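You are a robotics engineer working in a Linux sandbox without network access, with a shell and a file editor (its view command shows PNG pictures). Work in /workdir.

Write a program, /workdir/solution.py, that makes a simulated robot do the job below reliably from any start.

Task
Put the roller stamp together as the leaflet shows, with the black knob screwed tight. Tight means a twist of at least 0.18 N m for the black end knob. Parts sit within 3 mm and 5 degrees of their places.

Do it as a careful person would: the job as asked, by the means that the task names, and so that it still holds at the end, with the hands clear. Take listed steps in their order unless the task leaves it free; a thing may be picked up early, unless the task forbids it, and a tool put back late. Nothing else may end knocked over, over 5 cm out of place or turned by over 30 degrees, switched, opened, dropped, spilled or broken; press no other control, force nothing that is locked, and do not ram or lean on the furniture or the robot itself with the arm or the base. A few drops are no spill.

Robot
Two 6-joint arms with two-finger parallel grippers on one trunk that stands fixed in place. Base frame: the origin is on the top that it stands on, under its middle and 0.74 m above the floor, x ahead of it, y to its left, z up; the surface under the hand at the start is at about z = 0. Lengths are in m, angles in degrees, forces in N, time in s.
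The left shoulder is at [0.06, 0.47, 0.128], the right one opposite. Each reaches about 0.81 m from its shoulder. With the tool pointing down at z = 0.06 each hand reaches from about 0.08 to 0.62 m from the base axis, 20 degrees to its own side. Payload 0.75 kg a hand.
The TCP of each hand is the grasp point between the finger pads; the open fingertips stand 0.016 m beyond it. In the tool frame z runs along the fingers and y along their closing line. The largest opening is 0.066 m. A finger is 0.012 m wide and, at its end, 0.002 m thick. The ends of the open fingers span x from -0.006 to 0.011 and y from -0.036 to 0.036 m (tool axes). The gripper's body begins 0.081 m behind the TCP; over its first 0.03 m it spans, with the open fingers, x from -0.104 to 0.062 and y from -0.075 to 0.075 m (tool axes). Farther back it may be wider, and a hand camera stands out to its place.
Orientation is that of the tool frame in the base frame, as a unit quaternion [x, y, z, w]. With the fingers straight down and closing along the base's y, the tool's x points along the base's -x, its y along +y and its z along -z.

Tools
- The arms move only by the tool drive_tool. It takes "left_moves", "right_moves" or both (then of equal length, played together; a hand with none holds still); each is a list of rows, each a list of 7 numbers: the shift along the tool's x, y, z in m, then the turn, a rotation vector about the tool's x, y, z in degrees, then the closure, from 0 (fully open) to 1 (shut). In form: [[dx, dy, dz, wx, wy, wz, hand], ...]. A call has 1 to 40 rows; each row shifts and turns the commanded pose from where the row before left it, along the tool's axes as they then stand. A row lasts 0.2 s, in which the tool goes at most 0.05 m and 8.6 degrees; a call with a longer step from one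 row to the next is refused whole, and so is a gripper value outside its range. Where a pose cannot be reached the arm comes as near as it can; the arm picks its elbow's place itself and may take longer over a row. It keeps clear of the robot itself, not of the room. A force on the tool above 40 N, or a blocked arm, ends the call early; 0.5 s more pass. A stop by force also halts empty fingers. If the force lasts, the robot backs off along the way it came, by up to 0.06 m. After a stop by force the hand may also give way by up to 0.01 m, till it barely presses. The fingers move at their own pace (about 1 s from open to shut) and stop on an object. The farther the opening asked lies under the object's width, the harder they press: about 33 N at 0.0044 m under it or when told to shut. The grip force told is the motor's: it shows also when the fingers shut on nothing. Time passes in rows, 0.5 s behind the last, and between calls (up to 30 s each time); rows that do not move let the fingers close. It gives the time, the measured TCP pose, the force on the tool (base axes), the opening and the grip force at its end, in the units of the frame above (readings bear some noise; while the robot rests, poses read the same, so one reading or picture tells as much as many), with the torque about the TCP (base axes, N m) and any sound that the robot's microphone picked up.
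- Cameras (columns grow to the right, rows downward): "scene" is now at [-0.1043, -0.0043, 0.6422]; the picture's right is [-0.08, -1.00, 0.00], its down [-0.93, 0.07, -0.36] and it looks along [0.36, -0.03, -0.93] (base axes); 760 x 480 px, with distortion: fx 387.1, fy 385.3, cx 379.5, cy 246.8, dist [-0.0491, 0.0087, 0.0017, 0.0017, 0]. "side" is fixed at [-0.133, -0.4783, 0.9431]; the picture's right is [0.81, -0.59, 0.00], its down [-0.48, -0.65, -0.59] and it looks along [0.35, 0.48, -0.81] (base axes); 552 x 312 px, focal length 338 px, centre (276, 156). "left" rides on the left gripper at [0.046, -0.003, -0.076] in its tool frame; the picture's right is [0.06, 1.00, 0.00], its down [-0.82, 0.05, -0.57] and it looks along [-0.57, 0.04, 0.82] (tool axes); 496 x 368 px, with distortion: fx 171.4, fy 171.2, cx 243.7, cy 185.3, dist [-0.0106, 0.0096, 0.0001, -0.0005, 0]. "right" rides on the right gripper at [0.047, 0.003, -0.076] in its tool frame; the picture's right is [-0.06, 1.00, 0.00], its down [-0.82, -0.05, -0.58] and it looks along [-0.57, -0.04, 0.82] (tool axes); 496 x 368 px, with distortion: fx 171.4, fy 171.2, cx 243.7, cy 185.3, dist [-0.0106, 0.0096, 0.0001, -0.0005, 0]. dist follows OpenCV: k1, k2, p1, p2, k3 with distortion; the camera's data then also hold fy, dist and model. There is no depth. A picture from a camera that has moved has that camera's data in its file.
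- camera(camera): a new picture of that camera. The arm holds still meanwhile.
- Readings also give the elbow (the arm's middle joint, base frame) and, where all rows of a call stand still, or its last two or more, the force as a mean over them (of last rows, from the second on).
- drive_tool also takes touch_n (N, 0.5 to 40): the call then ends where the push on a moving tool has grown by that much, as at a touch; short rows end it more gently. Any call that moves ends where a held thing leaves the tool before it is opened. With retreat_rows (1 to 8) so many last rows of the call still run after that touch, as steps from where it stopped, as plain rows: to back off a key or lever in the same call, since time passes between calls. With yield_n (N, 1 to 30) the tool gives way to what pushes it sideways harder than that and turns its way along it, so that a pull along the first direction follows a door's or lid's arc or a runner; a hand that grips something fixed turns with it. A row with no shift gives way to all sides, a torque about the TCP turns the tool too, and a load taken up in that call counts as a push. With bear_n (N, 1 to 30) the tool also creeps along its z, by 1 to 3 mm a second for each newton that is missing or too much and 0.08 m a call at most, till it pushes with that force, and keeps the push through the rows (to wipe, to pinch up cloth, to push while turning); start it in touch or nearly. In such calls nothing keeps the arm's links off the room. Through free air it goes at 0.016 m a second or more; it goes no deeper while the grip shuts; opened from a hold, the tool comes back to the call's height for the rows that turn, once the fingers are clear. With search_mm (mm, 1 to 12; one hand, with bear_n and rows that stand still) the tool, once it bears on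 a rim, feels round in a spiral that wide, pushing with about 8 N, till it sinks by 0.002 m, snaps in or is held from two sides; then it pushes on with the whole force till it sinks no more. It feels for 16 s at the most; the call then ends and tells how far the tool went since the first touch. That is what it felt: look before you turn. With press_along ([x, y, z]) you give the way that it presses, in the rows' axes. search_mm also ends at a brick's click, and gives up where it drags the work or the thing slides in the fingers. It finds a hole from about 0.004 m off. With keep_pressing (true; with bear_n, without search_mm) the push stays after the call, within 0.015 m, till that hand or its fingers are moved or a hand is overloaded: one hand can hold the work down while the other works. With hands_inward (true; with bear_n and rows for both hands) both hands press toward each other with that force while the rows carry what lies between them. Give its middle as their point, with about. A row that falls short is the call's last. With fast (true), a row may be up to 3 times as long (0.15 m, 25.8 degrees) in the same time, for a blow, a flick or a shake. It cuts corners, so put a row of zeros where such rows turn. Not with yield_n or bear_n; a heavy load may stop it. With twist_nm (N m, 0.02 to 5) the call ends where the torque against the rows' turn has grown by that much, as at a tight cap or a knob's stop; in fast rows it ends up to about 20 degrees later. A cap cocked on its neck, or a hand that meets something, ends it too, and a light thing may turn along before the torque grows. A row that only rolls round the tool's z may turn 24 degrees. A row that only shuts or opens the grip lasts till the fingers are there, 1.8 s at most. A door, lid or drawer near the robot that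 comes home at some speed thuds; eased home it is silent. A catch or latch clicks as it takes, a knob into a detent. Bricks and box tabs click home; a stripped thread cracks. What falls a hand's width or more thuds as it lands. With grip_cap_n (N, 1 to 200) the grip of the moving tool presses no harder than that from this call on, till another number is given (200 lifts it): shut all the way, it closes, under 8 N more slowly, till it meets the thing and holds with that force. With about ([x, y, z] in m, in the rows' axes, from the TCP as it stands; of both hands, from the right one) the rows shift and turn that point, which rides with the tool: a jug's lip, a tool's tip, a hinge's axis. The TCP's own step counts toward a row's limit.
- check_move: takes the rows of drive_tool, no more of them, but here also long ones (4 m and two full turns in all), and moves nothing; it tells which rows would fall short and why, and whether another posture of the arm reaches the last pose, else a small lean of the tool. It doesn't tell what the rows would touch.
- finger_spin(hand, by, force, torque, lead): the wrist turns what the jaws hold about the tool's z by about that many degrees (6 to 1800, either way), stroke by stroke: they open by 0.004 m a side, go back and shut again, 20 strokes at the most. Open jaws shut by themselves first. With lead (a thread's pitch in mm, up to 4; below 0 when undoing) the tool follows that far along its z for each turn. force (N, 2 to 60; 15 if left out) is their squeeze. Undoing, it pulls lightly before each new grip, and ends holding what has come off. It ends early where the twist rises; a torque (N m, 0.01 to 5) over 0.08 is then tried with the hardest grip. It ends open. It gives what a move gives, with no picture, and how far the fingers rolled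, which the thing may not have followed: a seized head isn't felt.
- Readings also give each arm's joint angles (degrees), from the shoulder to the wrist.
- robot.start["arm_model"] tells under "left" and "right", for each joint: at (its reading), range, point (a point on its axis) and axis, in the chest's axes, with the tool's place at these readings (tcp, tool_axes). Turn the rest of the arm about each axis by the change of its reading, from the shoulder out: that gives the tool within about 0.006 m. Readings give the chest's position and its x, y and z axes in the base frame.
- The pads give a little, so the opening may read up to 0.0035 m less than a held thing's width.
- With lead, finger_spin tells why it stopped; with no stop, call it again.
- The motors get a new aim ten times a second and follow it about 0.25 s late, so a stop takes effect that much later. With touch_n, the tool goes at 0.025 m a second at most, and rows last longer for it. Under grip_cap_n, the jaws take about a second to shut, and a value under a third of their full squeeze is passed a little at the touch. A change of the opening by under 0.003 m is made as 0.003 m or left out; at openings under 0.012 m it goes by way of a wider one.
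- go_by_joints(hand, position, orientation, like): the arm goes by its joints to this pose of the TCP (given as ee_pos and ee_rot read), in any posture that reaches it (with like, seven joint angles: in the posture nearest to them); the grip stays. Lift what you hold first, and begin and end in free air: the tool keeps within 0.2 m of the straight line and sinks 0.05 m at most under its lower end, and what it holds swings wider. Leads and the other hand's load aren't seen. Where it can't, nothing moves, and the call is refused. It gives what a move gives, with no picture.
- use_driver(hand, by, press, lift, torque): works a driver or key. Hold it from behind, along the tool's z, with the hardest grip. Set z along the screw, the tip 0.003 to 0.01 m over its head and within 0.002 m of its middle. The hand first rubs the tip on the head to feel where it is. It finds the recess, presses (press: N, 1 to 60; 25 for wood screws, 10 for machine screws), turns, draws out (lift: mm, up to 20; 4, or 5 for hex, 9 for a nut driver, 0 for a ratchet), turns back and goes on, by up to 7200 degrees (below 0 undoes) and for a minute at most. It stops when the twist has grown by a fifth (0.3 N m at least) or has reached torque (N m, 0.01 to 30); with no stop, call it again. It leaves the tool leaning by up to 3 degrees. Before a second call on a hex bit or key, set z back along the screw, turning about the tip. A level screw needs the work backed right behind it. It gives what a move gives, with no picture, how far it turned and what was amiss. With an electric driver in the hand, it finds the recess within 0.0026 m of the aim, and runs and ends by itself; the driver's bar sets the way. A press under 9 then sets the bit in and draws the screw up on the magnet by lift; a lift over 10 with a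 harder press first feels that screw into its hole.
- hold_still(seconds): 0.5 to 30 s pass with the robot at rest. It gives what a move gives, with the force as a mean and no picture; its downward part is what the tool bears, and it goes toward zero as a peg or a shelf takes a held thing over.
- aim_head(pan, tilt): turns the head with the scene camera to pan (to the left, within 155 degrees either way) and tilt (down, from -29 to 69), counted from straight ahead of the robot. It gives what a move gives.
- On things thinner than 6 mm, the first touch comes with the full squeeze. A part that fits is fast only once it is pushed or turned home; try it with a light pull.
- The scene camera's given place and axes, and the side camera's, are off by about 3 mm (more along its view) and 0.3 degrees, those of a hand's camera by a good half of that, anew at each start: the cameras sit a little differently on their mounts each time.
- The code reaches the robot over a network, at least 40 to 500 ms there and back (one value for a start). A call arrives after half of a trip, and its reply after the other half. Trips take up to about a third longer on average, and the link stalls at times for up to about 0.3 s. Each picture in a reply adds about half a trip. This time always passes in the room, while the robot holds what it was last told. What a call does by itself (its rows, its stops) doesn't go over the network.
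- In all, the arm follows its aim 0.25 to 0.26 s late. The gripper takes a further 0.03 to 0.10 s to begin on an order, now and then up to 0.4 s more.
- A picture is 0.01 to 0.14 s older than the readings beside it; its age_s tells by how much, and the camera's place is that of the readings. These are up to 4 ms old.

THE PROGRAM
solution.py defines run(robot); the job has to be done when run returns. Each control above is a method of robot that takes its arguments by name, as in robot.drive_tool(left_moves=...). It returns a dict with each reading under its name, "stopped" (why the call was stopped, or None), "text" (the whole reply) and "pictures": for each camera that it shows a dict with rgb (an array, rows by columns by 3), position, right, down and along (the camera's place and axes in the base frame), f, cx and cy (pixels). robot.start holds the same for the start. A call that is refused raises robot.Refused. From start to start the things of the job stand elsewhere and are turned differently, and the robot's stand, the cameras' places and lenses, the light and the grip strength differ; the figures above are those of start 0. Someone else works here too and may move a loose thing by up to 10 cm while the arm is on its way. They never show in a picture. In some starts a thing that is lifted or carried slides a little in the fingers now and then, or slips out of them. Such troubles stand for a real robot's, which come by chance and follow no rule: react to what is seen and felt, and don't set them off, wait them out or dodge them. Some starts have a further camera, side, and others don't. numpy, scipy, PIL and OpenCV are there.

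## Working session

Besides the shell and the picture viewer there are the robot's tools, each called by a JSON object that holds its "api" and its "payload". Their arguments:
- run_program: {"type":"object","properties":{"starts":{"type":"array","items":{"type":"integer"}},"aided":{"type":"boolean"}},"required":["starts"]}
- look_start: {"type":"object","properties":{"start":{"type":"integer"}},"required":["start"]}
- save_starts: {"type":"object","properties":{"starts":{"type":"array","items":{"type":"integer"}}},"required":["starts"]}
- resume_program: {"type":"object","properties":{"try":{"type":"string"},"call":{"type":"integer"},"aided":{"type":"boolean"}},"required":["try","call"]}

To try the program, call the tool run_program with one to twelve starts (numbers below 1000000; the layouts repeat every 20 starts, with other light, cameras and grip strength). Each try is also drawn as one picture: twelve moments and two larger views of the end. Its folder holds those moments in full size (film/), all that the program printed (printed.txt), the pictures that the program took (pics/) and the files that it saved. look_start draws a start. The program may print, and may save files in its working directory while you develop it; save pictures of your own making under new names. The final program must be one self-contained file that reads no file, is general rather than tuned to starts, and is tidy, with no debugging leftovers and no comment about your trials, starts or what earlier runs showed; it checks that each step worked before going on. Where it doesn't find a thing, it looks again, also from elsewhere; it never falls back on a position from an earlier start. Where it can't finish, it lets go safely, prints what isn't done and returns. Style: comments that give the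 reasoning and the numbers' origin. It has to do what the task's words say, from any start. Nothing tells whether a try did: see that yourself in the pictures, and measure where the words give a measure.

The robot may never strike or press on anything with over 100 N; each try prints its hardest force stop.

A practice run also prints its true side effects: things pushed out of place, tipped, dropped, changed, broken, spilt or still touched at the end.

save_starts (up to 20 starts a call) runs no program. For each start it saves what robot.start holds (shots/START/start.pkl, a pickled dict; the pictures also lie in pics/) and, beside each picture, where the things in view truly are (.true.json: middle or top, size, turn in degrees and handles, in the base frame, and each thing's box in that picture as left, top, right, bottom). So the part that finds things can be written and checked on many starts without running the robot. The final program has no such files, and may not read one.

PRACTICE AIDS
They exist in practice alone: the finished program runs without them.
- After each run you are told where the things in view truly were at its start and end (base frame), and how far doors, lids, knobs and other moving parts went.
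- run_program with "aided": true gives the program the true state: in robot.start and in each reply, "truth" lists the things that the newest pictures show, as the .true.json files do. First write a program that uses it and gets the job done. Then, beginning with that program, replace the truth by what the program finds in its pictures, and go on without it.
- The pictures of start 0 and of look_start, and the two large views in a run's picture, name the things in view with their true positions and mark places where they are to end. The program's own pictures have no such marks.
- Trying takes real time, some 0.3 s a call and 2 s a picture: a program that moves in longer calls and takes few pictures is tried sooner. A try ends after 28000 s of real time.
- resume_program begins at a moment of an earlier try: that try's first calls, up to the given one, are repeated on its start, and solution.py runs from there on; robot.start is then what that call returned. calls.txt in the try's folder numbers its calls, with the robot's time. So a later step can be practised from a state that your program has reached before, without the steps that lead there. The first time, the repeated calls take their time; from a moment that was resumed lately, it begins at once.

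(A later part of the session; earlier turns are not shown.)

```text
  [163] seated side plate score 0.29 n 138 at [196.6   15.19  58.72] tilt 0.5 | err [-0.4  -1.81 -0.28] true tilt 0 yaw err 0.1 | moved [ 0.29 -0.78 -0.71 -0.46  0.06  0.43]
  [164] seated knob score 0.65 n 86 at [192.04 -11.3   70.13] tilt 0.9 | err [ 0.04 -0.3   0.13] true tilt 0 | moved [ 0.87  0.86  0.19  0.67  0.72 -0.03]
Done: the stamp is together, and the knob took 0.28 N m.
#### mark end call 626 time 1010.4

start 22: the program ran to its end; ended at 850 s after 636 calls; force stops 0; side effects: none; picture: runs/032_start22/film.png
truly, at the start (base frame, m): roller stamp body middle [0.186, 0.035, 0.036], turned 102.0 degrees; teal dot wheel middle [0.219, 0.206, 0.014], turned 115.0 degrees; white spacer middle [0.242, -0.281, 0.013], turned 21.0 degrees; yellow star wheel middle [0.293, 0.232, 0.015], turned -171.0 degrees; white spacer middle [0.118, -0.271, 0.013], turned 134.0 degrees; pink heart wheel middle [0.185, 0.336, 0.015], turned -17.0 degrees; side plate middle [0.193, -0.141, 0.012], turned -144.0 degrees; black end knob middle [0.154, -0.226, 0.017], turned 83.0 degrees; wheel board middle [0.216, 0.302, 0.005], turned -78.0 degrees; spacer board middle [0.205, -0.193, 0.009], turned -97.0 degrees; bearing board middle [0.45, 0.46, 0.689], turned -90.0 degrees; brass bearing block middle [0.375, 0.38, 0.696], turned -93.0 degrees; red bearing block middle [0.45, 0.38, 0.698], turned -87.0 degrees
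truly, at the end (base frame, m): roller stamp body middle [0.218, 0.036, 0.036], turned -98.0 degrees; teal dot wheel middle [0.211, -0.011, 0.01], turned 110.0 degrees; white spacer middle [0.211, -0.012, 0.02], turned 63.0 degrees; yellow star wheel middle [0.212, -0.011, 0.03], turned 171.0 degrees; white spacer middle [0.212, -0.011, 0.04], turned -8.0 degrees; pink heart wheel middle [0.212, -0.011, 0.05], turned -63.0 degrees; side plate middle [0.216, 0.016, 0.059], turned 82.0 degrees; black end knob middle [0.212, -0.011, 0.07], turned 116.0 degrees; wheel board middle [0.218, 0.303, 0.005], turned -78.0 degrees; spacer board middle [0.206, -0.195, 0.009], turned -97.0 degrees
0.04 -0.11  0.08 -0.01]
   stroke 119 None [0.21, 0.14, 0.14] [-1.7, -3.9, -0.9] [212.09 -12.2   85.09]
  [165] knob knob score 0.61 n 86 at [211.43 -12.72  73.  ] tilt 0.1 | err [-1.57 -0.72  1.  ] true tilt 0 | moved [-0.6  -1.51  0.09 -0.03  0.08 -0.01]
   stroke 120 None [-0.05, 0.31, 0.08] [3.1, 8.0, 2.4] [209.1  -11.76  84.9 ]
  [166] knob knob score 0.62 n 86 at [208.58 -13.62  72.56] tilt 0.1 | err [-1.42 -0.62  1.56] true tilt 1 | moved [-0.54 -0.82 -0.11  0.    0.08 -0.  ]
   stroke 120 None [0.0, 0.15, 0.1] [4.0, 12.0, 0.3] [208.08 -12.22  83.89]
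  [167] knob knob score 0.61 n 86 at [207.99 -13.99  72.33] tilt 0.1 | err [-2.01 -0.99  1.33] true tilt 1 | moved [-0.1  -1.03  0.11  0.11  0.02 -0.01]
   stroke 119 None [0.2, 0.12, 0.08] [1.4, 3.4, 0.6] [207.2  -13.19  84.39]
  [168] knob knob score 0.61 n 86 at [208.16 -14.02  72.25] tilt 0.1 | err [-1.84 -1.02  1.25] true tilt 1 | moved [ 0.97 -0.58  0.25  0.05  0.11 -0.03]
   stroke 119 None [0.16, 0.2, 0.09] [-1.3, -3.0, 0.7] [209.3  -12.44  84.01]
  [169] knob knob score 0.61 n 86 at [209.08 -13.53  71.48] tilt 0.2 | err [-1.92 -0.53  1.48] true tilt 1 | moved [-0.21 -1.61 -0.44  0.08  0.22 -0.01]
   stroke 120 None [-0.14, 0.11, 0.04] [0.7, 0.3, 0.9] [211.28 -13.29  83.4 ]
  [170] knob knob score 0.62 n 86 at [210.67 -13.04  71.12] tilt 0.1 | err [-1.33 -1.04  1.12] true tilt 0 | moved [-0.62 -1.47 -0.03 -0.1  -0.03 -0.  ]
   stroke 30 stopped in row 3 (right hand): the torque grew by the amount asked; the commanded pose is now the measured one [-0.24, 0.03, -0.31] [0.1, 4.2, -0.1] [211.2  -12.88  83.4 ]
   tight: friction 0.10 [0.   0.   0.2  0.18 0.26 0.24 0.28] [-0.02, 0.05, -0.16] 0.0238
  [171] body body score 0.50 n 75 at [211.02 -11.56   0.17] tilt 0.0 | err [-0.44 -1.02  0.17] true tilt 0 yaw err 0.6 | moved [-3.62  6.44 -0.22 -0.01  0.02  0.05] | [1.82 0.44 0.94 0.2  0.2  1.05]
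  [172] body body score 0.50 n 72 at [210.96 -11.56   0.18] tilt 0.0 | err [-0.5  -1.01  0.18] true tilt 0 yaw err 0.5 | moved [-0.05  0.    0.    0.   -0.   -0.04] | [1.51 0.44 0.91 0.2  0.2  0.87]
  [173] seated side plate score 0.34 n 138 at [214.6   15.76  58.85] tilt 1.0 | err [-1.4  -0.24 -0.15] true tilt 0 yaw err 0.1 | moved [-0.09 -1.03 -0.83  0.89 -0.32 -0.47]
  [174] seated knob score 0.58 n 86 at [210.16 -10.94  71.54] tilt 0.5 | err [-1.84  0.06  1.54] true tilt 0 | moved [-0.81  0.63  1.37  0.49  0.03 -0.05]
Done: the stamp is together, and the knob took 0.26 N m.
#### mark end call 636 time 849.6

start 27: the program ran to its end; ended at 784 s after 538 calls; force stops 13, the hardest at 64 N; side effects: rs plate is still touched; rs nut is still touched; picture: runs/032_start27/film.png
truly, at the start (base frame, m): roller stamp body middle [0.215, 0.048, 0.036], turned -26.0 degrees; teal dot wheel middle [0.335, 0.2, 0.015], turned -87.0 degrees; white spacer middle [0.219, -0.334, 0.013], turned 38.0 degrees; yellow star wheel middle [0.189, 0.164, 0.015], turned 87.0 degrees; white spacer middle [0.281, -0.194, 0.013], turned 136.0 degrees; pink heart wheel middle [0.167, 0.316, 0.015], turned -176.0 degrees; side plate middle [0.341, -0.246, 0.019], turned -92.0 degrees; black end knob middle [0.269, -0.29, 0.017], turned 158.0 degrees; wheel board middle [0.257, 0.256, 0.005], turned -82.0 degrees; spacer board middle [0.274, -0.262, 0.009], turned -98.0 degrees
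truly, at the end (base frame, m): roller stamp body middle [0.39, -0.501, 0.173], turned 140.0 degrees; teal dot wheel middle [0.352, -0.47, 0.148], turned -45.0 degrees; white spacer middle [0.352, -0.47, 0.178], turned -16.0 degrees; yellow star wheel middle [0.352, -0.47, 0.168], turned 178.0 degrees; white spacer middle [0.352, -0.47, 0.158], turned 45.0 degrees; pink heart wheel middle [0.353, -0.471, 0.188], turned -12.0 degrees; side plate middle [0.375, -0.489, 0.197], turned -40.0 degrees; black end knob middle [0.353, -0.471, 0.214], turned -1.0 degrees; spacer board middle [0.287, -0.252, 0.009], turned -99.0 degrees; wheel board middle [0.257, 0.256, 0.005], turned -82.0 degrees
the measured one.
Mishap: the right hand was stopped: stopped in row 2 (right hand): the force on the tool passed its limit at 48 N (the readings are from after the stop); the commanded pose is now the measured one.
Mishap: the right hand was stopped: stopped in row 2 (right hand): the force on the tool passed its limit at 50 N (the readings are from after the stop); the commanded pose is now the measured one.
Mishap: the right hand was stopped: stopped in row 2 (right hand): the force on the tool passed its limit at 48 N (the readings are from after the stop); the commanded pose is now the measured one.
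Mishap: the right hand was stopped: stopped in row 22 (right hand): the force on the tool passed its limit at 42 N (the readings are from after the stop); the commanded pose is now the measured one.
Mishap: the right hand was stopped: stopped in row 2 (right hand): the force on the tool passed its limit at 60 N (the readings are from after the stop); the commanded pose is now the measured one.
Mishap: the right hand was stopped: stopped in row 2 (right hand): the force on the tool passed its limit at 48 N (the readings are from after the stop); the commanded pose is now the measured one.
Mishap: the right hand was stopped: stopped in row 2 (right hand): the force on the tool passed its limit at 64 N (the readings are from after the stop); the commanded pose is now the measured one.
Mishap: the right hand was stopped: stopped in row 5 (right hand): the force on the tool passed its limit at 47 N (the readings are from after the stop); the commanded pose is now the measured one.
Mishap: the right hand was stopped: stopped in row 7 (right hand): the force on the tool passed its limit at 43 N (the readings are from after the stop); the commanded pose is now the measured one.
Mishap: the right hand was stopped: stopped in row 11 (right hand): the force on the tool passed its limit at 41 N (the readings are from after the stop); the commanded pose is now the measured one.
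Mishap: the right hand was stopped: stopped in row 8 (right hand): the force on the tool passed its limit at 43 N (the readings are from after the stop); the commanded pose is now the measured one.
While clearing the right hand: the right hand was stopped: stopped in row 9 (right hand): the force on the tool passed its limit at 44 N (the readings are from after the stop); the commanded pose is now the measured one.
Not done: still to go on, in this order: knob.
#### mark end call 538 time 783.4

start 21: the program ran to its end; ended at 545 s after 428 calls; force stops 0; side effects: rs plate is still touched; picture: runs/032_start21/film.png
truly, at the start (base frame, m): roller stamp body middle [0.187, 0.054, 0.036], turned -142.0 degrees; teal dot wheel middle [0.203, 0.326, 0.014], turned -66.0 degrees; white spacer middle [0.274, -0.16, 0.01], turned 66.0 degrees; yellow star wheel middle [0.337, 0.296, 0.015], turned 105.0 degrees; white spacer middle [0.297, -0.254, 0.013], turned -113.0 degrees; pink heart wheel middle [0.217, 0.189, 0.015], turned -140.0 degrees; side plate middle [0.201, -0.217, 0.012], turned 59.0 degrees; black end knob middle [0.181, -0.332, 0.017], turned -66.0 degrees; roller stamp leaflet middle [0.519, -0.103, 0.133], turned -90.0 degrees; wheel board middle [0.262, 0.225, 0.005], turned -95.0 degrees; spacer board middle [0.254, -0.256, 0.009], turned -94.0 degrees
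truly, at the end (base frame, m): roller stamp body middle [0.217, 0.013, 0.036], turned -100.0 degrees; teal dot wheel middle [0.209, -0.034, 0.01], turned -101.0 degrees; white spacer middle [0.209, -0.035, 0.04], turned -106.0 degrees; yellow star wheel middle [0.209, -0.034, 0.03], turned -168.0 degrees; white spacer middle [0.209, -0.035, 0.02], turned 93.0 degrees; pink heart wheel middle [0.209, -0.034, 0.05], turned 22.0 degrees; side plate middle [0.267, 0.068, 0.098], turned 81.0 degrees; black end knob middle [0.177, -0.331, 0.017], turned -65.0 degrees; wheel board middle [0.262, 0.225, 0.005], turned -95.0 degrees; roller stamp leaflet middle [0.519, -0.103, 0.133], turned -90.0 degrees; spacer board middle [0.249, -0.255, 0.009], turned -93.0 degrees
.7 | err [-2.26  0.5  -0.46] true tilt 0 yaw err -0.1
   grip: cost 1.44 tilt 1 open 0.044800000000000006 in hand 0
   grip: cost 1.44 tilt 1 open 0.044800000000000006 in hand 0
  [107] approach side plate score 0.59 n 535 at [ 194.59 -216.92   11.72] tilt 0.5 | err [-1.41  0.08 -0.28] true tilt 0 yaw err -0.1 | moved [ 0.85 -0.42  0.18 -0.18  0.19  0.02] | 0.59
  [108] approach side plate score 0.57 n 536 at [ 194.58 -216.4    11.7 ] tilt 0.3 | err [-1.42  0.6  -0.3 ] true tilt 0 yaw err -0.1 | moved [-0.01  0.52 -0.02 -0.26  0.27 -0.02] | 0.55
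  [109] approach side plate score 0.55 n 565 at [ 194.88 -216.55   11.69] tilt 0.0 | err [-1.12  0.45 -0.31] true tilt 0 yaw err -0.2 | moved [ 0.3  -0.15 -0.01  0.22  0.17 -0.12] | 0.52
   closed: width 30.8 force 29.3
  [110] held  score 0.50 n 195 at [ 3.2  -0.09 14.84] tilt 179.0 | moved [ 0.2  -0.09 -0.46 -0.39  0.87  0.1 ]
#### mark put side plate 12 call 397 time 500.6
  [111] held  score 0.50 n 195 at [ 3.18 -0.18 15.31] tilt 178.6 | moved [-0.02 -0.09  0.47 -1.   -0.87 -0.18]
  [112] body body score 0.67 n 56 at [209.65 -35.15   0.6 ] tilt 0.0 | err [ 0.81 -1.87  0.6 ] true tilt 0 yaw err 0.8 | moved [-1.45 -3.64  0.94  0.05 -0.    0.1 ] | [0.51 0.26 0.62 0.19 0.19 0.28]
  [113] body body score 0.67 n 56 at [209.65 -35.16   0.59] tilt 0.0 | err [ 0.81 -1.87  0.59] true tilt 0 yaw err 0.8 | moved [-0. -0. -0. -0.  0.  0.] | [0.5  0.26 0.62 0.19 0.19 0.27]
Mishap: the right hand was stopped: it fell short.
Mishap: the right hand has no free way to [ 0.23 -0.25  0.05].
Mishap: the right hand has no free way to [ 0.23 -0.23  0.05].
Mishap: the right hand has no free way to [ 0.23 -0.25  0.06].
Mishap: the right hand has no free way to [ 0.23 -0.23  0.05].
Mishap: the right hand has no free way to [ 0.23 -0.23  0.05].
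Mishap: the right hand has no free way to [ 0.23 -0.25  0.05].
Mishap: the right hand has no free way to [ 0.23 -0.25  0.06].
Mishap: the right hand has no free way to [ 0.25 -0.25  0.05].
Mishap: the right hand has no free way to [ 0.23 -0.25  0.06].
Mishap: the right hand has no free way to [ 0.23 -0.26  0.05].
Mishap: the right hand has no free way to [ 0.23 -0.25  0.05].
Mishap: the right hand has no free way to [ 0.23 -0.26  0.05].
While clearing the right hand: the right hand has no free way to [ 0.25 -0.25  0.06].
While clearing the right hand: the right hand has no free way to [ 0.36 -0.47  0.22].
Not done: still to go on, in this order: side plate, knob.
#### mark end call 428 time 544.8

start 28: the program ran to its end; ended at 865 s after 617 calls; force stops 0; side effects: none; picture: runs/032_start28/film.png
truly, at the start (base frame, m): roller stamp body middle [0.227, -0.037, 0.036], turned 105.0 degrees; teal dot wheel middle [0.193, 0.314, 0.015], turned -74.0 degrees; white spacer middle [0.258, -0.302, 0.013], turned 147.0 degrees; yellow star wheel middle [0.337, 0.161, 0.015], turned -100.0 degrees; white spacer middle [0.168, -0.298, 0.01], turned 165.0 degrees; pink heart wheel middle [0.258, 0.17, 0.015], turned 171.0 degrees; side plate middle [0.249, -0.237, 0.012], turned -165.0 degrees; black end knob middle [0.302, -0.154, 0.017], turned -49.0 degrees; spacer board middle [0.266, -0.235, 0.009], turned -91.0 degrees; bearing board middle [0.5, 0.41, 0.689], turned -90.0 degrees; wheel board middle [0.264, 0.228, 0.005], turned -94.0 degrees; brass bearing block middle [0.425, 0.33, 0.696], turned -93.0 degrees
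truly, at the end (base frame, m): roller stamp body middle [0.223, 0.023, 0.036], turned -98.0 degrees; teal dot wheel middle [0.216, -0.024, 0.01], turned -113.0 degrees; white spacer middle [0.216, -0.024, 0.02], turned -153.0 degrees; yellow star wheel middle [0.217, -0.024, 0.03], turned 1.0 degrees; white spacer middle [0.217, -0.024, 0.04], turned 27.0 degrees; pink heart wheel middle [0.217, -0.024, 0.05], turned -73.0 degrees; side plate middle [0.22, 0.004, 0.059], turned -98.0 degrees; black end knob middle [0.217, -0.024, 0.07], turned -163.0 degrees; spacer board middle [0.266, -0.231, 0.009], turned -91.0 degrees; wheel board middle [0.264, 0.228, 0.005], turned -94.0 degrees
1.55 -0.29 -0.03  0.15 -0.02]
   stroke 119 None [-0.09, 0.01, 0.16] [3.1, 13.9, 0.5] [212.8  -26.44  83.83]
  [150] knob knob score 0.57 n 86 at [212.98 -28.04  72.32] tilt 0.0 | err [-3.02 -3.04  1.32] true tilt 0 | moved [ 0.18 -1.26  0.02 -0.01  0.04 -0.01]
   stroke 119 None [-0.05, 0.03, 0.16] [2.3, 8.2, 0.0] [214.21 -27.09  84.81]
  [151] knob knob score 0.60 n 86 at [213.48 -28.04  71.92] tilt 0.1 | err [-2.52 -3.04  0.92] true tilt 0 | moved [-0.75 -1.02 -0.07  0.07  0.13 -0.  ]
   stroke 119 None [0.14, -0.1, 0.12] [-0.9, -4.9, 0.3] [213.93 -26.4   83.39]
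  [152] knob knob score 0.57 n 86 at [213.84 -27.45  71.53] tilt 0.1 | err [-3.16 -2.45  0.53] true tilt 0 | moved [-0.12 -1.33 -0.06 -0.12 -0.01 -0.  ]
   stroke 119 None [-0.16, 0.04, 0.18] [3.2, 11.7, 2.2] [214.68 -26.7   82.37]
  [153] knob knob score 0.60 n 82 at [213.65 -27.91  71.28] tilt 0.2 | err [-3.35 -2.91  0.28] true tilt 0 | moved [-1.05 -1.28  0.08  0.08  0.16 -0.01]
   stroke 120 None [-0.17, 0.06, 0.12] [2.9, 5.9, 6.5] [213.81 -26.38  83.27]
  [154] knob knob score 0.57 n 86 at [213.17 -27.82  70.85] tilt 0.2 | err [-2.83 -2.82  0.85] true tilt 0 | moved [-0.69 -1.12 -0.09  0.17  0.11 -0.  ]
   stroke 119 None [-0.21, 0.07, 0.06] [2.2, 3.8, 0.4] [215.31 -27.31  84.16]
  [155] knob knob score 0.58 n 86 at [214.65 -27.18  70.57] tilt 0.1 | err [-2.35 -3.18  0.57] true tilt 0 | moved [-0.65 -1.5   0.05 -0.01  0.09  0.  ]
   stroke 45 stopped in row 4 (right hand): the torque grew by the amount asked; the commanded pose is now the measured one [-0.13, -0.01, -0.29] [1.0, 3.6, 0.6] [213.13 -26.63  81.24]
   tight: friction 0.10 [0.   0.   0.3  0.28 0.31] [0.06, 0.04, -0.18] 0.0241
  [156] body body score 0.56 n 69 at [215.31 -27.95   0.25] tilt 0.0 | err [-1.15 -4.4   0.25] true tilt 0 yaw err 0.5 | moved [-3.54 -5.1   0.15  0.02 -0.01  1.69] | [2.01 0.41 0.89 0.2  0.19 1.15]
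  [157] body body score 0.56 n 73 at [214.97 -27.89   0.21] tilt 0.0 | err [-1.48 -4.34  0.21] true tilt 0 yaw err 0.4 | moved [-0.33  0.06 -0.04 -0.   -0.   -0.18] | [1.43 0.38 0.88 0.2  0.19 0.82]
  [158] seated side plate score 0.32 n 138 at [218.65   0.15  58.04] tilt 0.4 | err [-1.35 -3.85 -0.96] true tilt 0 yaw err 0.5 | moved [-0.1  -0.3  -1.68  0.4  -0.11  0.14]
  [159] seated knob score 0.57 n 86 at [214.65 -26.94  70.28] tilt 0.8 | err [-2.35 -2.94  0.28] true tilt 0 | moved [-0.28  0.96  0.07  0.2   0.82  0.01]
Done: the stamp is together, and the knob took 0.29 N m.
#### mark end call 617 time 864.7

start 29: the program ran to its end; ended at 925 s after 648 calls; force stops 0; side effects: none; picture: runs/032_start29/film.png
truly, at the start (base frame, m): roller stamp body middle [0.211, -0.006, 0.036], turned 4.0 degrees; teal dot wheel middle [0.2, 0.205, 0.015], turned -15.0 degrees; white spacer middle [0.306, -0.282, 0.013], turned -45.0 degrees; yellow star wheel middle [0.152, 0.315, 0.015], turned 168.0 degrees; white spacer middle [0.304, -0.123, 0.013], turned -138.0 degrees; pink heart wheel middle [0.127, 0.213, 0.015], turned -170.0 degrees; side plate middle [0.237, -0.106, 0.01], turned -89.0 degrees; black end knob middle [0.211, -0.222, 0.017], turned -117.0 degrees; spacer board middle [0.241, -0.206, 0.009], turned -88.0 degrees; wheel board middle [0.207, 0.262, 0.005], turned -87.0 degrees; roller stamp leaflet middle [0.467, 0.125, 0.133], turned -92.0 degrees
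truly, at the end (base frame, m): roller stamp body middle [0.222, 0.033, 0.036], turned -97.0 degrees; teal dot wheel middle [0.217, -0.015, 0.01], turned 106.0 degrees; white spacer middle [0.216, -0.014, 0.04], turned 34.0 degrees; yellow star wheel middle [0.216, -0.015, 0.03], turned 162.0 degrees; white spacer middle [0.217, -0.014, 0.02], turned -160.0 degrees; pink heart wheel middle [0.217, -0.015, 0.05], turned -36.0 degrees; side plate middle [0.22, 0.014, 0.059], turned -96.0 degrees; black end knob middle [0.216, -0.015, 0.07], turned 135.0 degrees; wheel board middle [0.207, 0.262, 0.005], turned -87.0 degrees; spacer board middle [0.235, -0.212, 0.009], turned -88.0 degrees; roller stamp leaflet middle [0.467, 0.125, 0.133], turned -92.0 degrees
.06 -0.87  0.27 -0.09  0.13 -0.  ]
   stroke 120 None [0.14, -0.05, 0.12] [0.1, 0.1, 2.5] [217.08 -14.11  84.6 ]
  [158] knob knob score 0.51 n 86 at [216.43 -16.07  72.71] tilt 0.2 | err [ 1.43 -1.07  1.71] true tilt 0 | moved [-0.63 -1.27 -0.05 -0.09  0.14 -0.  ]
   stroke 119 None [0.06, 0.05, 0.13] [1.1, 2.2, 0.4] [216.86 -15.81  85.82]
  [159] knob knob score 0.53 n 86 at [216.43 -16.17  72.37] tilt 0.1 | err [ 1.43 -1.17  1.37] true tilt 0 | moved [-0.43 -1.64 -0.01 -0.05  0.06 -0.  ]
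   stroke 119 None [-0.2, 0.06, 0.12] [2.0, 6.3, 0.0] [216.36 -14.98  86.42]
  [160] knob knob score 0.51 n 86 at [216.27 -16.03  71.99] tilt 0.2 | err [ 2.27 -1.03  0.99] true tilt 0 | moved [-0.14 -1.46 -0.05  0.09  0.14 -0.  ]
   stroke 119 None [-0.25, 0.2, 0.1] [0.5, 0.4, 3.7] [217.16 -15.14  84.32]
  [161] knob knob score 0.53 n 86 at [216.79 -15.8   71.65] tilt 0.2 | err [ 1.79 -0.8   1.65] true tilt 0 | moved [-0.35 -1.49 -0.01 -0.03  0.16 -0.  ]
   stroke 119 None [-0.06, 0.18, 0.13] [-0.4, -5.1, 1.7] [217.69 -15.54  83.6 ]
  [162] knob knob score 0.49 n 86 at [217.67 -15.29  70.96] tilt 0.1 | err [ 2.67 -0.29  0.96] true tilt 0 | moved [ 0.01 -1.31 -0.36 -0.06  0.11 -0.  ]
   stroke 119 None [0.14, 0.25, 0.15] [-1.2, -5.4, 0.4] [218.08 -14.71  83.2 ]
  [163] knob knob score 0.51 n 86 at [218.07 -15.51  70.73] tilt 0.1 | err [ 2.07 -0.51  0.73] true tilt 0 | moved [ 0.   -1.22  0.1   0.07  0.06 -0.01]
   stroke 32 stopped in row 4 (right hand): the torque grew by the amount asked; the commanded pose is now the measured one [-0.11, 0.05, -0.3] [1.5, 2.4, 1.3] [215.36 -15.14  81.7 ]
   tight: friction 0.10 [0.   0.   0.3  0.28 0.29] [-0.11, 0.07, -0.17] 0.025
  [164] body body score 0.51 n 80 at [218.65 -15.42   0.  ] tilt 0.0 | err [ 2.37 -1.78  0.  ] true tilt 0 yaw err 0.3 | moved [ 6.   -4.47  0.21  0.    0.01 -0.36] | [0.89 0.4  0.92 0.2  0.19 0.51]
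  [165] body body score 0.52 n 59 at [218.45 -15.41   0.01] tilt 0.0 | err [ 2.17 -1.76  0.01] true tilt 0 yaw err 0.2 | moved [-0.2   0.01  0.    0.   -0.   -0.11] | [1.6  0.42 0.93 0.2  0.19 0.93]
  [166] seated side plate score 0.30 n 138 at [222.42  12.64  59.82] tilt 1.0 | err [ 2.42 -1.36  0.82] true tilt 0 yaw err -0.3 | moved [ 0.57 -0.34  0.32  0.63 -0.71  0.51]
  [167] seated knob score 0.62 n 86 at [218.51 -15.28  70.7 ] tilt 0.8 | err [ 2.51 -0.28  0.7 ] true tilt 0 | moved [ 0.07  0.13  0.69  0.76  0.21 -0.25]
Done: the stamp is together, and the knob took 0.29 N m.
#### mark end call 648 time 924.7

start 30: the program ran to its end; ended at 825 s after 612 calls; force stops 0; side effects: none; picture: runs/032_start30/film.png
truly, at the start (base frame, m): roller stamp body middle [0.175, -0.02, 0.036], turned -40.0 degrees; teal dot wheel middle [0.124, 0.286, 0.015], turned 22.0 degrees; white spacer middle [0.228, -0.285, 0.013], turned -26.0 degrees; yellow star wheel middle [0.272, 0.223, 0.015], turned -100.0 degrees; white spacer middle [0.155, -0.329, 0.013], turned 112.0 degrees; pink heart wheel middle [0.266, 0.145, 0.013], turned 53.0 degrees; side plate middle [0.265, -0.172, 0.02], turned 58.0 degrees; black end knob middle [0.13, -0.213, 0.017], turned 33.0 degrees; wheel board middle [0.216, 0.232, 0.005], turned -77.0 degrees; spacer board middle [0.213, -0.224, 0.009], turned -71.0 degrees
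truly, at the end (base frame, m): roller stamp body middle [0.213, 0.009, 0.036], turned -99.0 degrees; teal dot wheel middle [0.205, -0.038, 0.01], turned -52.0 degrees; white spacer middle [0.205, -0.038, 0.02], turned 36.0 degrees; yellow star wheel middle [0.205, -0.038, 0.03], turned 108.0 degrees; white spacer middle [0.205, -0.038, 0.04], turned -37.0 degrees; pink heart wheel middle [0.205, -0.038, 0.05], turned -136.0 degrees; side plate middle [0.21, -0.01, 0.059], turned -99.0 degrees; black end knob middle [0.205, -0.038, 0.07], turned 131.0 degrees; wheel board middle [0.216, 0.233, 0.005], turned -77.0 degrees; spacer board middle [0.212, -0.219, 0.009], turned -71.0 degrees
 0.11] [-1.1, -4.8, 0.9] [211.35 -36.94  85.17]
  [149] knob knob score 0.62 n 86 at [210.97 -36.98  71.94] tilt 0.2 | err [ 2.97  1.02 -0.06] true tilt 0 | moved [-0.4  -1.37  0.02 -0.02  0.2  -0.  ]
   stroke 119 None [0.02, -0.23, 0.12] [-1.4, -5.2, 0.7] [211.19 -36.09  84.79]
  [150] knob knob score 0.61 n 86 at [210.79 -36.89  71.68] tilt 0.0 | err [2.79 1.11 0.68] true tilt 0 | moved [-0.4  -0.99  0.08 -0.04  0.   -0.  ]
   stroke 120 None [-0.09, -0.09, 0.14] [0.9, 5.3, 0.7] [206.55 -35.11  82.17]
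  [151] knob knob score 0.58 n 86 at [206.53 -38.76  71.39] tilt 0.1 | err [2.53 1.24 0.39] true tilt 0 | moved [-0.04 -1.29  0.04  0.04  0.08 -0.01]
   stroke 120 None [-0.02, -0.06, 0.11] [1.7, 5.5, 0.0] [205.1  -37.66  84.62]
  [152] knob knob score 0.59 n 86 at [207.33 -38.31  71.02] tilt 0.1 | err [2.33 1.69 0.02] true tilt 0 | moved [ 2.17 -0.54 -0.04  0.05  0.08 -0.01]
   stroke 119 None [-0.13, -0.09, 0.12] [-1.8, -4.3, 0.4] [208.36 -36.95  83.48]
  [153] knob knob score 0.62 n 86 at [208.12 -38.01  70.71] tilt 0.1 | err [3.12 0.99 0.71] true tilt 0 | moved [-0.28 -2.1   0.02 -0.    0.12 -0.02]
   stroke 119 None [0.19, -0.11, 0.11] [-1.8, -4.5, 0.0] [208.51 -36.48  81.14]
  [154] knob knob score 0.59 n 84 at [208.3  -37.75  70.29] tilt 0.1 | err [2.3  1.25 0.29] true tilt 0 | moved [-0.19 -1.38 -0.09 -0.02  0.13 -0.01]
   stroke 33 stopped in row 4 (right hand): the torque grew by the amount asked; the commanded pose is now the measured one [-0.17, 0.07, -0.26] [2.0, 4.9, 3.2] [204.94 -37.16  82.96]
   tight: friction 0.10 [ 0.    0.    0.15  0.16  0.16  0.15  0.13  0.09  0.07  0.08 -0.03  0.12  0.1   0.19  0.22  0.28  0.27] [-0.05, -0.06, -0.18] 0.0237
  [155] body body score 0.63 n 69 at [209.28 -36.62   0.18] tilt 0.0 | err [3.63 0.81 0.18] true tilt 0 yaw err 0.6 | moved [-4.69 -3.4   0.33  0.04  0.04 -0.78] | [2.05 0.4  0.9  0.2  0.19 1.17]
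  [156] body body score 0.63 n 71 at [208.85 -36.57   0.18] tilt 0.0 | err [3.2  0.85 0.18] true tilt 0 yaw err 0.4 | moved [-0.43  0.05  0.   -0.   -0.   -0.24] | [1.53 0.38 0.89 0.2  0.19 0.87]
  [157] seated side plate score 0.34 n 138 at [212.58  -8.43  58.66] tilt 0.1 | err [ 2.58  1.57 -0.34] true tilt 0 yaw err 0.9 | moved [-0.59 -0.11 -1.03 -0.11  0.03  0.53]
  [158] seated knob score 0.68 n 86 at [208.12 -35.35  71.08] tilt 1.3 | err [3.12 2.65 1.08] true tilt 0 | moved [-0.76  1.25  0.9   1.25  0.05 -0.26]
Done: the stamp is together, and the knob took 0.26 N m.
#### mark end call 612 time 824.7

start 32: the program ran to its end; ended at 1003 s after 624 calls; force stops 0; side effects: none; picture: runs/032_start32/film.png
truly, at the start (base frame, m): roller stamp body middle [0.137, -0.062, 0.036], turned -148.0 degrees; teal dot wheel middle [0.177, 0.174, 0.015], turned 130.0 degrees; white spacer middle [0.173, -0.288, 0.013], turned 61.0 degrees; yellow star wheel middle [0.26, 0.334, 0.015], turned -97.0 degrees; white spacer middle [0.203, -0.194, 0.013], turned -78.0 degrees; pink heart wheel middle [0.127, 0.3, 0.015], turned 129.0 degrees; side plate middle [0.246, -0.177, 0.012], turned -116.0 degrees; black end knob middle [0.154, -0.208, 0.017], turned -54.0 degrees; spacer board middle [0.238, -0.225, 0.009], turned -88.0 degrees; wheel board middle [0.219, 0.268, 0.005], turned -79.0 degrees; roller stamp leaflet middle [0.467, 0.025, 0.133], turned -91.0 degrees
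truly, at the end (base frame, m): roller stamp body middle [0.212, 0.02, 0.036], turned -101.0 degrees; teal dot wheel middle [0.203, -0.027, 0.01], turned -106.0 degrees; white spacer middle [0.202, -0.028, 0.04], turned 113.0 degrees; yellow star wheel middle [0.202, -0.028, 0.03], turned -29.0 degrees; white spacer middle [0.202, -0.028, 0.02], turned -12.0 degrees; pink heart wheel middle [0.203, -0.027, 0.05], turned 143.0 degrees; side plate middle [0.208, 0.0, 0.059], turned -101.0 degrees; black end knob middle [0.203, -0.027, 0.07], turned -64.0 degrees; wheel board middle [0.218, 0.273, 0.005], turned -77.0 degrees; spacer board middle [0.239, -0.225, 0.009], turned -88.0 degrees
.26  0.14  0.03 -0.02]
   stroke 119 None [-0.18, -0.15, 0.16] [2.5, 10.7, -0.6] [207.39 -27.44  84.07]
  [151] knob knob score 0.62 n 86 at [206.76 -27.75  72.28] tilt 0.1 | err [2.76 0.25 0.28] true tilt 0 | moved [-0.64 -1.36  0.02  0.06  0.05 -0.02]
   stroke 120 None [-0.17, -0.05, 0.15] [2.0, 7.3, 0.4] [207.39 -27.51  85.36]
  [152] knob knob score 0.61 n 86 at [206.22 -28.35  72.13] tilt 0.1 | err [2.22 0.65 0.13] true tilt 0 | moved [-1.17 -0.51  0.18  0.11 -0.07 -0.01]
   stroke 120 None [0.19, 0.01, 0.1] [-1.7, -7.4, -0.4] [206.06 -28.22  84.09]
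  [153] knob knob score 0.60 n 86 at [205.04 -28.55  71.81] tilt 0.1 | err [2.04 0.45 0.81] true tilt 0 | moved [-1.05 -0.67  0.01  0.04  0.07 -0.01]
   stroke 120 None [0.18, 0.02, 0.1] [-1.7, -8.6, -0.2] [204.88 -27.52  83.78]
  [154] knob knob score 0.60 n 86 at [204.47 -28.29  71.53] tilt 0.1 | err [2.47 0.71 0.53] true tilt 0 | moved [-0.41 -1.27  0.05  0.05  0.05  0.  ]
   stroke 120 None [0.06, 0.05, 0.09] [-0.6, -5.5, 0.2] [206.09 -28.19  83.38]
  [155] knob knob score 0.59 n 86 at [205.67 -27.63  70.82] tilt 0.0 | err [2.67 0.37 0.82] true tilt 0 | moved [-0.44 -1.13 -0.37  0.02 -0.02 -0.  ]
   stroke 120 None [-0.23, -0.02, 0.17] [0.9, 2.8, 0.9] [205.66 -27.21  83.59]
  [156] knob knob score 0.59 n 86 at [205.06 -27.86  70.5 ] tilt 0.1 | err [2.06 0.14 0.5 ] true tilt 0 | moved [-0.62 -0.67  0.01 -0.   -0.07  0.  ]
   stroke 28 stopped in row 3 (right hand): the torque grew by the amount asked; the commanded pose is now the measured one [-0.1, 0.02, -0.16] [2.2, 3.5, 2.6] [206.15 -27.41  82.9 ]
   tight: friction 0.08 [ 0.    0.   -0.01  0.11  0.16  0.27  0.33  0.36] [-0.01, 0.12, -0.17] 0.0239
  [157] body body score 0.60 n 70 at [206.83 -27.02   0.25] tilt 0.1 | err [ 3.8  -0.88  0.25] true tilt 0 yaw err 1.1 | moved [-1.07 -2.13  0.53  0.05  0.06 -0.05] | [1.96 0.44 0.91 0.2  0.19 1.12]
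  [158] body body score 0.59 n 72 at [206.65 -26.98   0.24] tilt 0.1 | err [ 3.61 -0.85  0.24] true tilt 0 yaw err 1.0 | moved [-0.18  0.04 -0.01 -0.   -0.   -0.1 ] | [1.48 0.41 0.89 0.2  0.19 0.85]
  [159] seated side plate score 0.35 n 138 at [210.98   0.49  58.51] tilt 0.7 | err [ 2.98  0.49 -0.49] true tilt 0 yaw err 0.1 | moved [-0.67 -0.66 -1.24  0.63  0.18 -0.91]
  [160] seated knob score 0.63 n 86 at [205.6  -25.73  70.91] tilt 0.2 | err [2.6  1.27 0.91] true tilt 0 | moved [-1.1   1.29  0.67 -0.13 -0.19 -0.1 ]
Done: the stamp is together, and the knob took 0.32 N m.
#### mark end call 624 time 1002.5

start 33: the program ran to its end; ended at 1093 s after 634 calls; force stops 0; side effects: none; picture: runs/032_start33/film.png
truly, at the start (base frame, m): roller stamp body middle [0.205, -0.043, 0.036], turned 87.0 degrees; teal dot wheel middle [0.299, 0.145, 0.015], turned 29.0 degrees; white spacer middle [0.173, -0.286, 0.013], turned 33.0 degrees; yellow star wheel middle [0.347, 0.262, 0.013], turned 2.0 degrees; white spacer middle [0.301, -0.362, 0.013], turned 128.0 degrees; pink heart wheel middle [0.194, 0.147, 0.015], turned 66.0 degrees; side plate middle [0.29, -0.24, 0.019], turned -25.0 degrees; black end knob middle [0.247, -0.337, 0.017], turned 96.0 degrees; spacer board middle [0.251, -0.281, 0.009], turned -84.0 degrees; roller stamp leaflet middle [0.472, -0.158, 0.133], turned -91.0 degrees; wheel board middle [0.237, 0.197, 0.005], turned -100.0 degrees; bearing board middle [0.5, 0.36, 0.689], turned -90.0 degrees
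truly, at the end (base frame, m): roller stamp body middle [0.218, 0.02, 0.036], turned -100.0 degrees; teal dot wheel middle [0.209, -0.027, 0.01], turned -86.0 degrees; white spacer middle [0.209, -0.027, 0.02], turned -178.0 degrees; yellow star wheel middle [0.209, -0.027, 0.03], turned 76.0 degrees; white spacer middle [0.209, -0.026, 0.04], turned 46.0 degrees; pink heart wheel middle [0.209, -0.026, 0.05], turned -126.0 degrees; side plate middle [0.214, 0.001, 0.059], turned -99.0 degrees; black end knob middle [0.209, -0.027, 0.07], turned 42.0 degrees; spacer board middle [0.252, -0.277, 0.009], turned -84.0 degrees; roller stamp leaflet middle [0.472, -0.158, 0.133], turned -91.0 degrees; wheel board middle [0.236, 0.199, 0.005], turned -100.0 degrees
  0.01  0.11 -0.02]
   stroke 119 None [-0.01, 0.2, 0.13] [-0.6, -4.5, 1.4] [209.6  -27.45  84.56]
  [162] knob knob score 0.55 n 86 at [209.82 -26.65  71.99] tilt 0.2 | err [ 0.82  0.35 -0.01] true tilt 0 | moved [ 0.23 -0.53 -0.    0.01  0.18 -0.01]
   stroke 119 None [0.09, -0.24, 0.13] [0.7, -3.6, -0.6] [209.48 -26.05  84.26]
  [163] knob knob score 0.55 n 86 at [209.24 -27.07  71.58] tilt 0.1 | err [ 1.24 -0.07  0.58] true tilt 0 | moved [-0.25 -0.84 -0.08 -0.04  0.12 -0.01]
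   stroke 119 None [-0.14, 0.17, 0.11] [2.0, 1.4, 3.4] [209.7  -27.2   83.62]
  [164] knob knob score 0.55 n 86 at [209.67 -26.43  71.11] tilt 0.2 | err [0.67 0.57 0.11] true tilt 0 | moved [-0.06 -1.   -0.14  0.02  0.18 -0.01]
   stroke 119 None [0.09, 0.1, 0.11] [-3.1, -4.9, -0.1] [210.69 -25.81  83.04]
  [165] knob knob score 0.54 n 86 at [210.72 -26.7   70.97] tilt 0.1 | err [ 1.72  0.3  -0.03] true tilt 0 | moved [ 0.02 -0.85  0.2   0.07  0.12 -0.01]
   stroke 119 None [-0.07, 0.05, 0.15] [1.2, 0.2, 2.0] [212.3  -26.33  82.71]
  [166] knob knob score 0.55 n 86 at [211.72 -26.1   70.49] tilt 0.1 | err [0.72 0.9  0.49] true tilt 0 | moved [-0.56 -0.32 -0.15 -0.09  0.07 -0.03]
   stroke 119 None [-0.07, 0.09, 0.12] [2.2, 6.5, -0.1] [211.06 -26.52  82.55]
  [167] knob knob score 0.54 n 86 at [210.83 -26.53  70.35] tilt 0.1 | err [1.83 0.47 0.35] true tilt 0 | moved [-0.23 -0.02  0.19  0.05  0.12 -0.01]
   stroke 30 stopped in row 3 (right hand): the torque grew by the amount asked; the commanded pose is now the measured one [-0.02, 0.05, -0.14] [0.7, 1.9, 0.4] [209.47 -26.43  83.13]
   tight: friction 0.11 [0.   0.   0.04 0.12 0.16 0.21 0.27 0.29] [-0.06, 0.06, -0.18] 0.0238
  [168] body body score 0.53 n 73 at [210.36 -27.14   0.3 ] tilt 0.1 | err [ 0.52 -0.85  0.3 ] true tilt 0 yaw err 0.4 | moved [-0.37  3.53  0.07  0.03  0.05 -0.51] | [1.59 0.45 0.9  0.2  0.19 0.9 ]
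  [169] body body score 0.53 n 72 at [210.29 -27.12   0.29] tilt 0.1 | err [ 0.45 -0.83  0.29] true tilt 0 yaw err 0.3 | moved [-0.07  0.02 -0.02  0.    0.   -0.05] | [1.41 0.45 0.89 0.2  0.19 0.8 ]
  [170] seated side plate score 0.27 n 138 at [215.24   0.58  59.57] tilt 0.6 | err [ 1.24 -0.42  0.57] true tilt 0 yaw err -0.7 | moved [ 0.11 -0.46 -0.23 -0.44 -0.52 -0.01]
  [171] seated knob score 0.55 n 86 at [210.14 -26.3   69.96] tilt 0.7 | err [ 1.14  0.7  -0.04] true tilt 0 | moved [-0.19  0.86 -0.32  0.26  0.6  -0.36]
Done: the stamp is together, and the knob took 0.26 N m.
#### mark end call 634 time 1093.0
```

```bash
cd /workdir; for s in 3 38 35 22 28 29 30 32 33; do echo "== $s"; grep -nE "Mishap|Looking|Not done|SOUND" runs/032_start$s/printed.txt | cut -c1-150 | uniq -c -f1 | head -20; done; echo; n=$(grep -n "put knob" runs/032_start27/printed.txt | head -1 | cut -d: -f1); sed -n "$((n-3)),\$p" runs/032_start27/printed.txt | cut -c1-190 | head -75
```

```text
== 3
== 38
      1 108:Mishap: the first spacer doesn't sit in the fingers.
      2 287:Mishap: the right hand can't reach [ 0.21 -0.03  0.08].
== 35
== 22
      1 267:Mishap: the right hand can't reach [ 0.22 -0.01  0.08].
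== 28
== 29
      1 227:Mishap: the right hand has no free way to [0.19 0.09 0.1 ].
      1 228:Mishap: the right hand has no free way to [ 0.22 -0.16  0.05].
      1 229:Mishap: the right hand has no free way to [ 0.21 -0.16  0.05].
      1 230:Mishap: the right hand has no free way to [ 0.22 -0.16  0.05].
      1 231:Mishap: the right hand has no free way to [ 0.19 -0.16  0.05].
      1 232:Mishap: the right hand has no free way to [ 0.22 -0.15  0.06].
== 30
== 32
== 33
      1 159:Mishap: the second spacer doesn't sit in the fingers.

   closed: width 23.9 force 33.0
   flipped 0.48
  [119] held  score 0.62 n 86 at [ 3.51 -0.03 10.83] tilt 179.0 | moved [ 0.51 -0.03 -0.87  0.76  0.7  -0.03]
#### mark put knob 14 call 384 time 552.2
   flipped 0.53
  [120] held  score 0.53 n 86 at [ 3.51 -0.07 11.09] tilt 178.3 | moved [-0.01 -0.04  0.26 -0.1   0.86 -0.  ]
  [121] body body score 0.43 n 61 at [215.73 -31.46  -0.13] tilt 0.0 | err [ 0.9   0.82 -0.13] true tilt 0 yaw err 0.1 | moved [-2.01  1.28  0.2   0.04  0.02 -0.1 ] | [1.13 0.25 0.89 0.18 0.
  [122] body body score 0.43 n 61 at [215.67 -31.46  -0.12] tilt 0.0 | err [ 0.84  0.83 -0.12] true tilt 0 yaw err 0.1 | moved [-0.06  0.01  0.01  0.    0.   -0.03] | [1.03 0.24 0.89 0.18 0.
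   felt [ 0.3  3.3 67.5  0.1  0. ] [-1.0, 0.0, 4.8]
   flipped 0.51
  [123] held  score 0.50 n 86 at [ 3.78 -0.12 10.68] tilt 178.5 | moved [ 0.27 -0.05 -0.41  0.8  -1.86 -0.03]
   peck 0 gate 69.5 aside [-0.  0.] from [ 0.6  0.3 73.1 -0.   0.2] to [-1.1  0.7 67.7  0.5  0. ] [0.9, 1.1, 7.8]
   flipped 0.44
  [124] held  score 0.50 n 86 at [ 3.89 -0.14 10.51] tilt 177.6 | moved [ 0.11 -0.03 -0.17  0.88  0.67 -0.02]
   peck 1 gate 69.5 aside [-0.01 -0.45] from [-0.4  0.4 71.8  0.1 -0.2] to [-1.6  0.4 67.7  0.6  0. ] [-0.6, 1.5, 7.8]
   flipped 0.45
  [125] held  score 0.50 n 86 at [ 3.88 -0.12 10.53] tilt 177.4 | moved [-0.01  0.02  0.02 -0.06  0.93  0.06]
   peck 2 gate 69.5 aside [0.44 0.46] from [ 0.4  0.9 72.   0.1  0.1] to [-0.9  1.4 67.8  0.6 -0.1] [1.3, 3.0, 8.9]
   flipped 0.46
  [126] held  score 0.51 n 86 at [ 3.93 -0.12 10.49] tilt 177.1 | moved [ 0.05 -0.   -0.04  0.05  0.39  0.03]
   peck 3 gate 69.5 aside [-0.78 -0.06] from [-1.  -0.2 72.4  0.   0.1] to [-1.8  0.5 67.9  0.6  0. ] [-1.3, 0.7, 9.2]
   flipped 0.48
  [127] held  score 0.53 n 86 at [ 3.81 -0.13 10.59] tilt 177.3 | moved [-0.12 -0.    0.09 -0.26  0.08  0.12]
   peck 4 gate 69.5 aside [ 0.71 -0.56] from [ 0.8 -0.9 74.1 -0.2  0.2] to [-1.2 -0.1 67.5  0.7 -0. ] [0.0, -1.0, 8.1]
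   flipped 0.45
  [128] held  score 0.51 n 86 at [ 3.87 -0.1  10.48] tilt 177.2 | moved [ 0.06  0.03 -0.11  0.12  0.03  0.02]
   peck 5 gate 69.5 aside [-0.16  0.99] from [ 0.3  1.2 72.2 -0.2  0. ] to [-1.1  1.1 68.   0.4 -0. ] [1.1, -1.0, 8.5]
   flipped 0.46
  [129] held  score 0.52 n 86 at [ 4.01 -0.13 10.27] tilt 176.6 | moved [ 0.14 -0.03 -0.2   0.33  0.53  0.03]
   peck 6 gate 69.5 aside [-0.6  -0.92] from [ 0.4 -1.4 72.1 -0.2 -0.1] to [-2.1 -0.9 68.2  0.7 -0.1] [-2.1, -2.6, 6.4]
   flipped 0.44
  [130] held  score 0.52 n 86 at [ 4.06 -0.13 10.2 ] tilt 176.4 | moved [ 0.05 -0.01 -0.07 -0.25  0.41  0.08]
   peck 7 gate 69.5 aside [1.15 0.3 ] from [ 0.9  0.4 72.8  0.  -0.1] to [-0.   1.1 68.1  0.5  0. ] [0.6, 3.3, 9.9]
   flipped 0.47
  [131] held  score 0.54 n 86 at [ 3.98 -0.07 10.31] tilt 175.8 | moved [-0.08  0.06  0.11 -0.08  0.8   0.01]
  [132] body body score 0.00 n 57 at [215.67 -31.46   0.  ] tilt 0.0 | err [ 36.84 -68.17   0.  ] true tilt 2 yaw err 0.1 | moved [ 0.   -0.    0.12 -0.03 -0.02 -0.  ] | [7.98 7.86 1.   0.2 
   find body 0.55 None
   find body 0.55 None
   find body 0.55 None
   flipped 0.45
  [133] held  score 0.53 n 86 at [ 3.96 -0.08 10.24] tilt 176.6 | moved [-0.02 -0.01 -0.07 -0.29 -0.68  0.08]
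  [134] body body score 0.00 n 53 at [215.67 -31.46   0.  ] tilt 0.0 | err [ 38.83 -66.17   0.  ] true tilt 3 yaw err 0.1 | moved [-0.    0.    0.12 -0.03 -0.02  0.  ] | [7.98 7.67 1.   0.2 
   find body 0.55 None
   find body 0.55 None
   find body 0.55 None
   flipped 0.46
  [135] held  score 0.50 n 86 at [ 3.89 -0.12 10.22] tilt 177.7 | moved [-0.06 -0.04 -0.02 -0.61 -0.92  0.1 ]
  [136] body body score 0.00 n 55 at [215.67 -31.46   0.  ] tilt 0.0 | err [ 39.84 -68.17   0.  ] true tilt 2 yaw err 0.1 | moved [-0.    0.    0.12 -0.03 -0.02  0.  ] | [7.98 7.92 1.   0.2 
Mishap: the body isn't to be found.
Mishap: the right hand was stopped: stopped in row 3 (right hand): the force on the tool passed its limit at 50 N (the readings are from after the stop); the commanded pose is now the measur
Mishap: the right hand was stopped: stopped in row 2 (right hand): the force on the tool passed its limit at 48 N (the readings are from after the stop); the commanded pose is now the measur
Mishap: the right hand was stopped: stopped in row 2 (right hand): the force on the tool passed its limit at 50 N (the readings are from after the stop); the commanded pose is now the measur
Mishap: the right hand was stopped: stopped in row 2 (right hand): the force on the tool passed its limit at 48 N (the readings are from after the stop); the commanded pose is now the measur
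Mishap: the right hand was stopped: stopped in row 22 (right hand): the force on the tool passed its limit at 42 N (the readings are from after the stop); the commanded pose is now the measu
Mishap: the right hand was stopped: stopped in row 2 (right hand): the force on the tool passed its limit at 60 N (the readings are from after the stop); the commanded pose is now the measur
Mishap: the right hand was stopped: stopped in row 2 (right hand): the force on the tool passed its limit at 48 N (the readings are from after the stop); the commanded pose is now the measur
Mishap: the right hand was stopped: stopped in row 2 (right hand): the force on the tool passed its limit at 64 N (the readings are from after the stop); the commanded pose is now the measur
Mishap: the right hand was stopped: stopped in row 5 (right hand): the force on the tool passed its limit at 47 N (the readings are from after the stop); the commanded pose is now the measur
Mishap: the right hand was stopped: stopped in row 7 (right hand): the force on the tool passed its limit at 43 N (the readings are from after the stop); the commanded pose is now the measur
Mishap: the right hand was stopped: stopped in row 11 (right hand): the force on the tool passed its limit at 41 N (the readings are from after the stop); the commanded pose is now the measu
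Mishap: the right hand was stopped: stopped in row 8 (right hand): the force on the tool passed its limit at 43 N (the readings are from after the stop); the commanded pose is now the measur
While clearing the right hand: the right hand was stopped: stopped in row 9 (right hand): the force on the tool passed its limit at 44 N (the readings are from after the stop); the commanded
Not done: still to go on, in this order: knob.
#### mark end call 538 time 783.4
```

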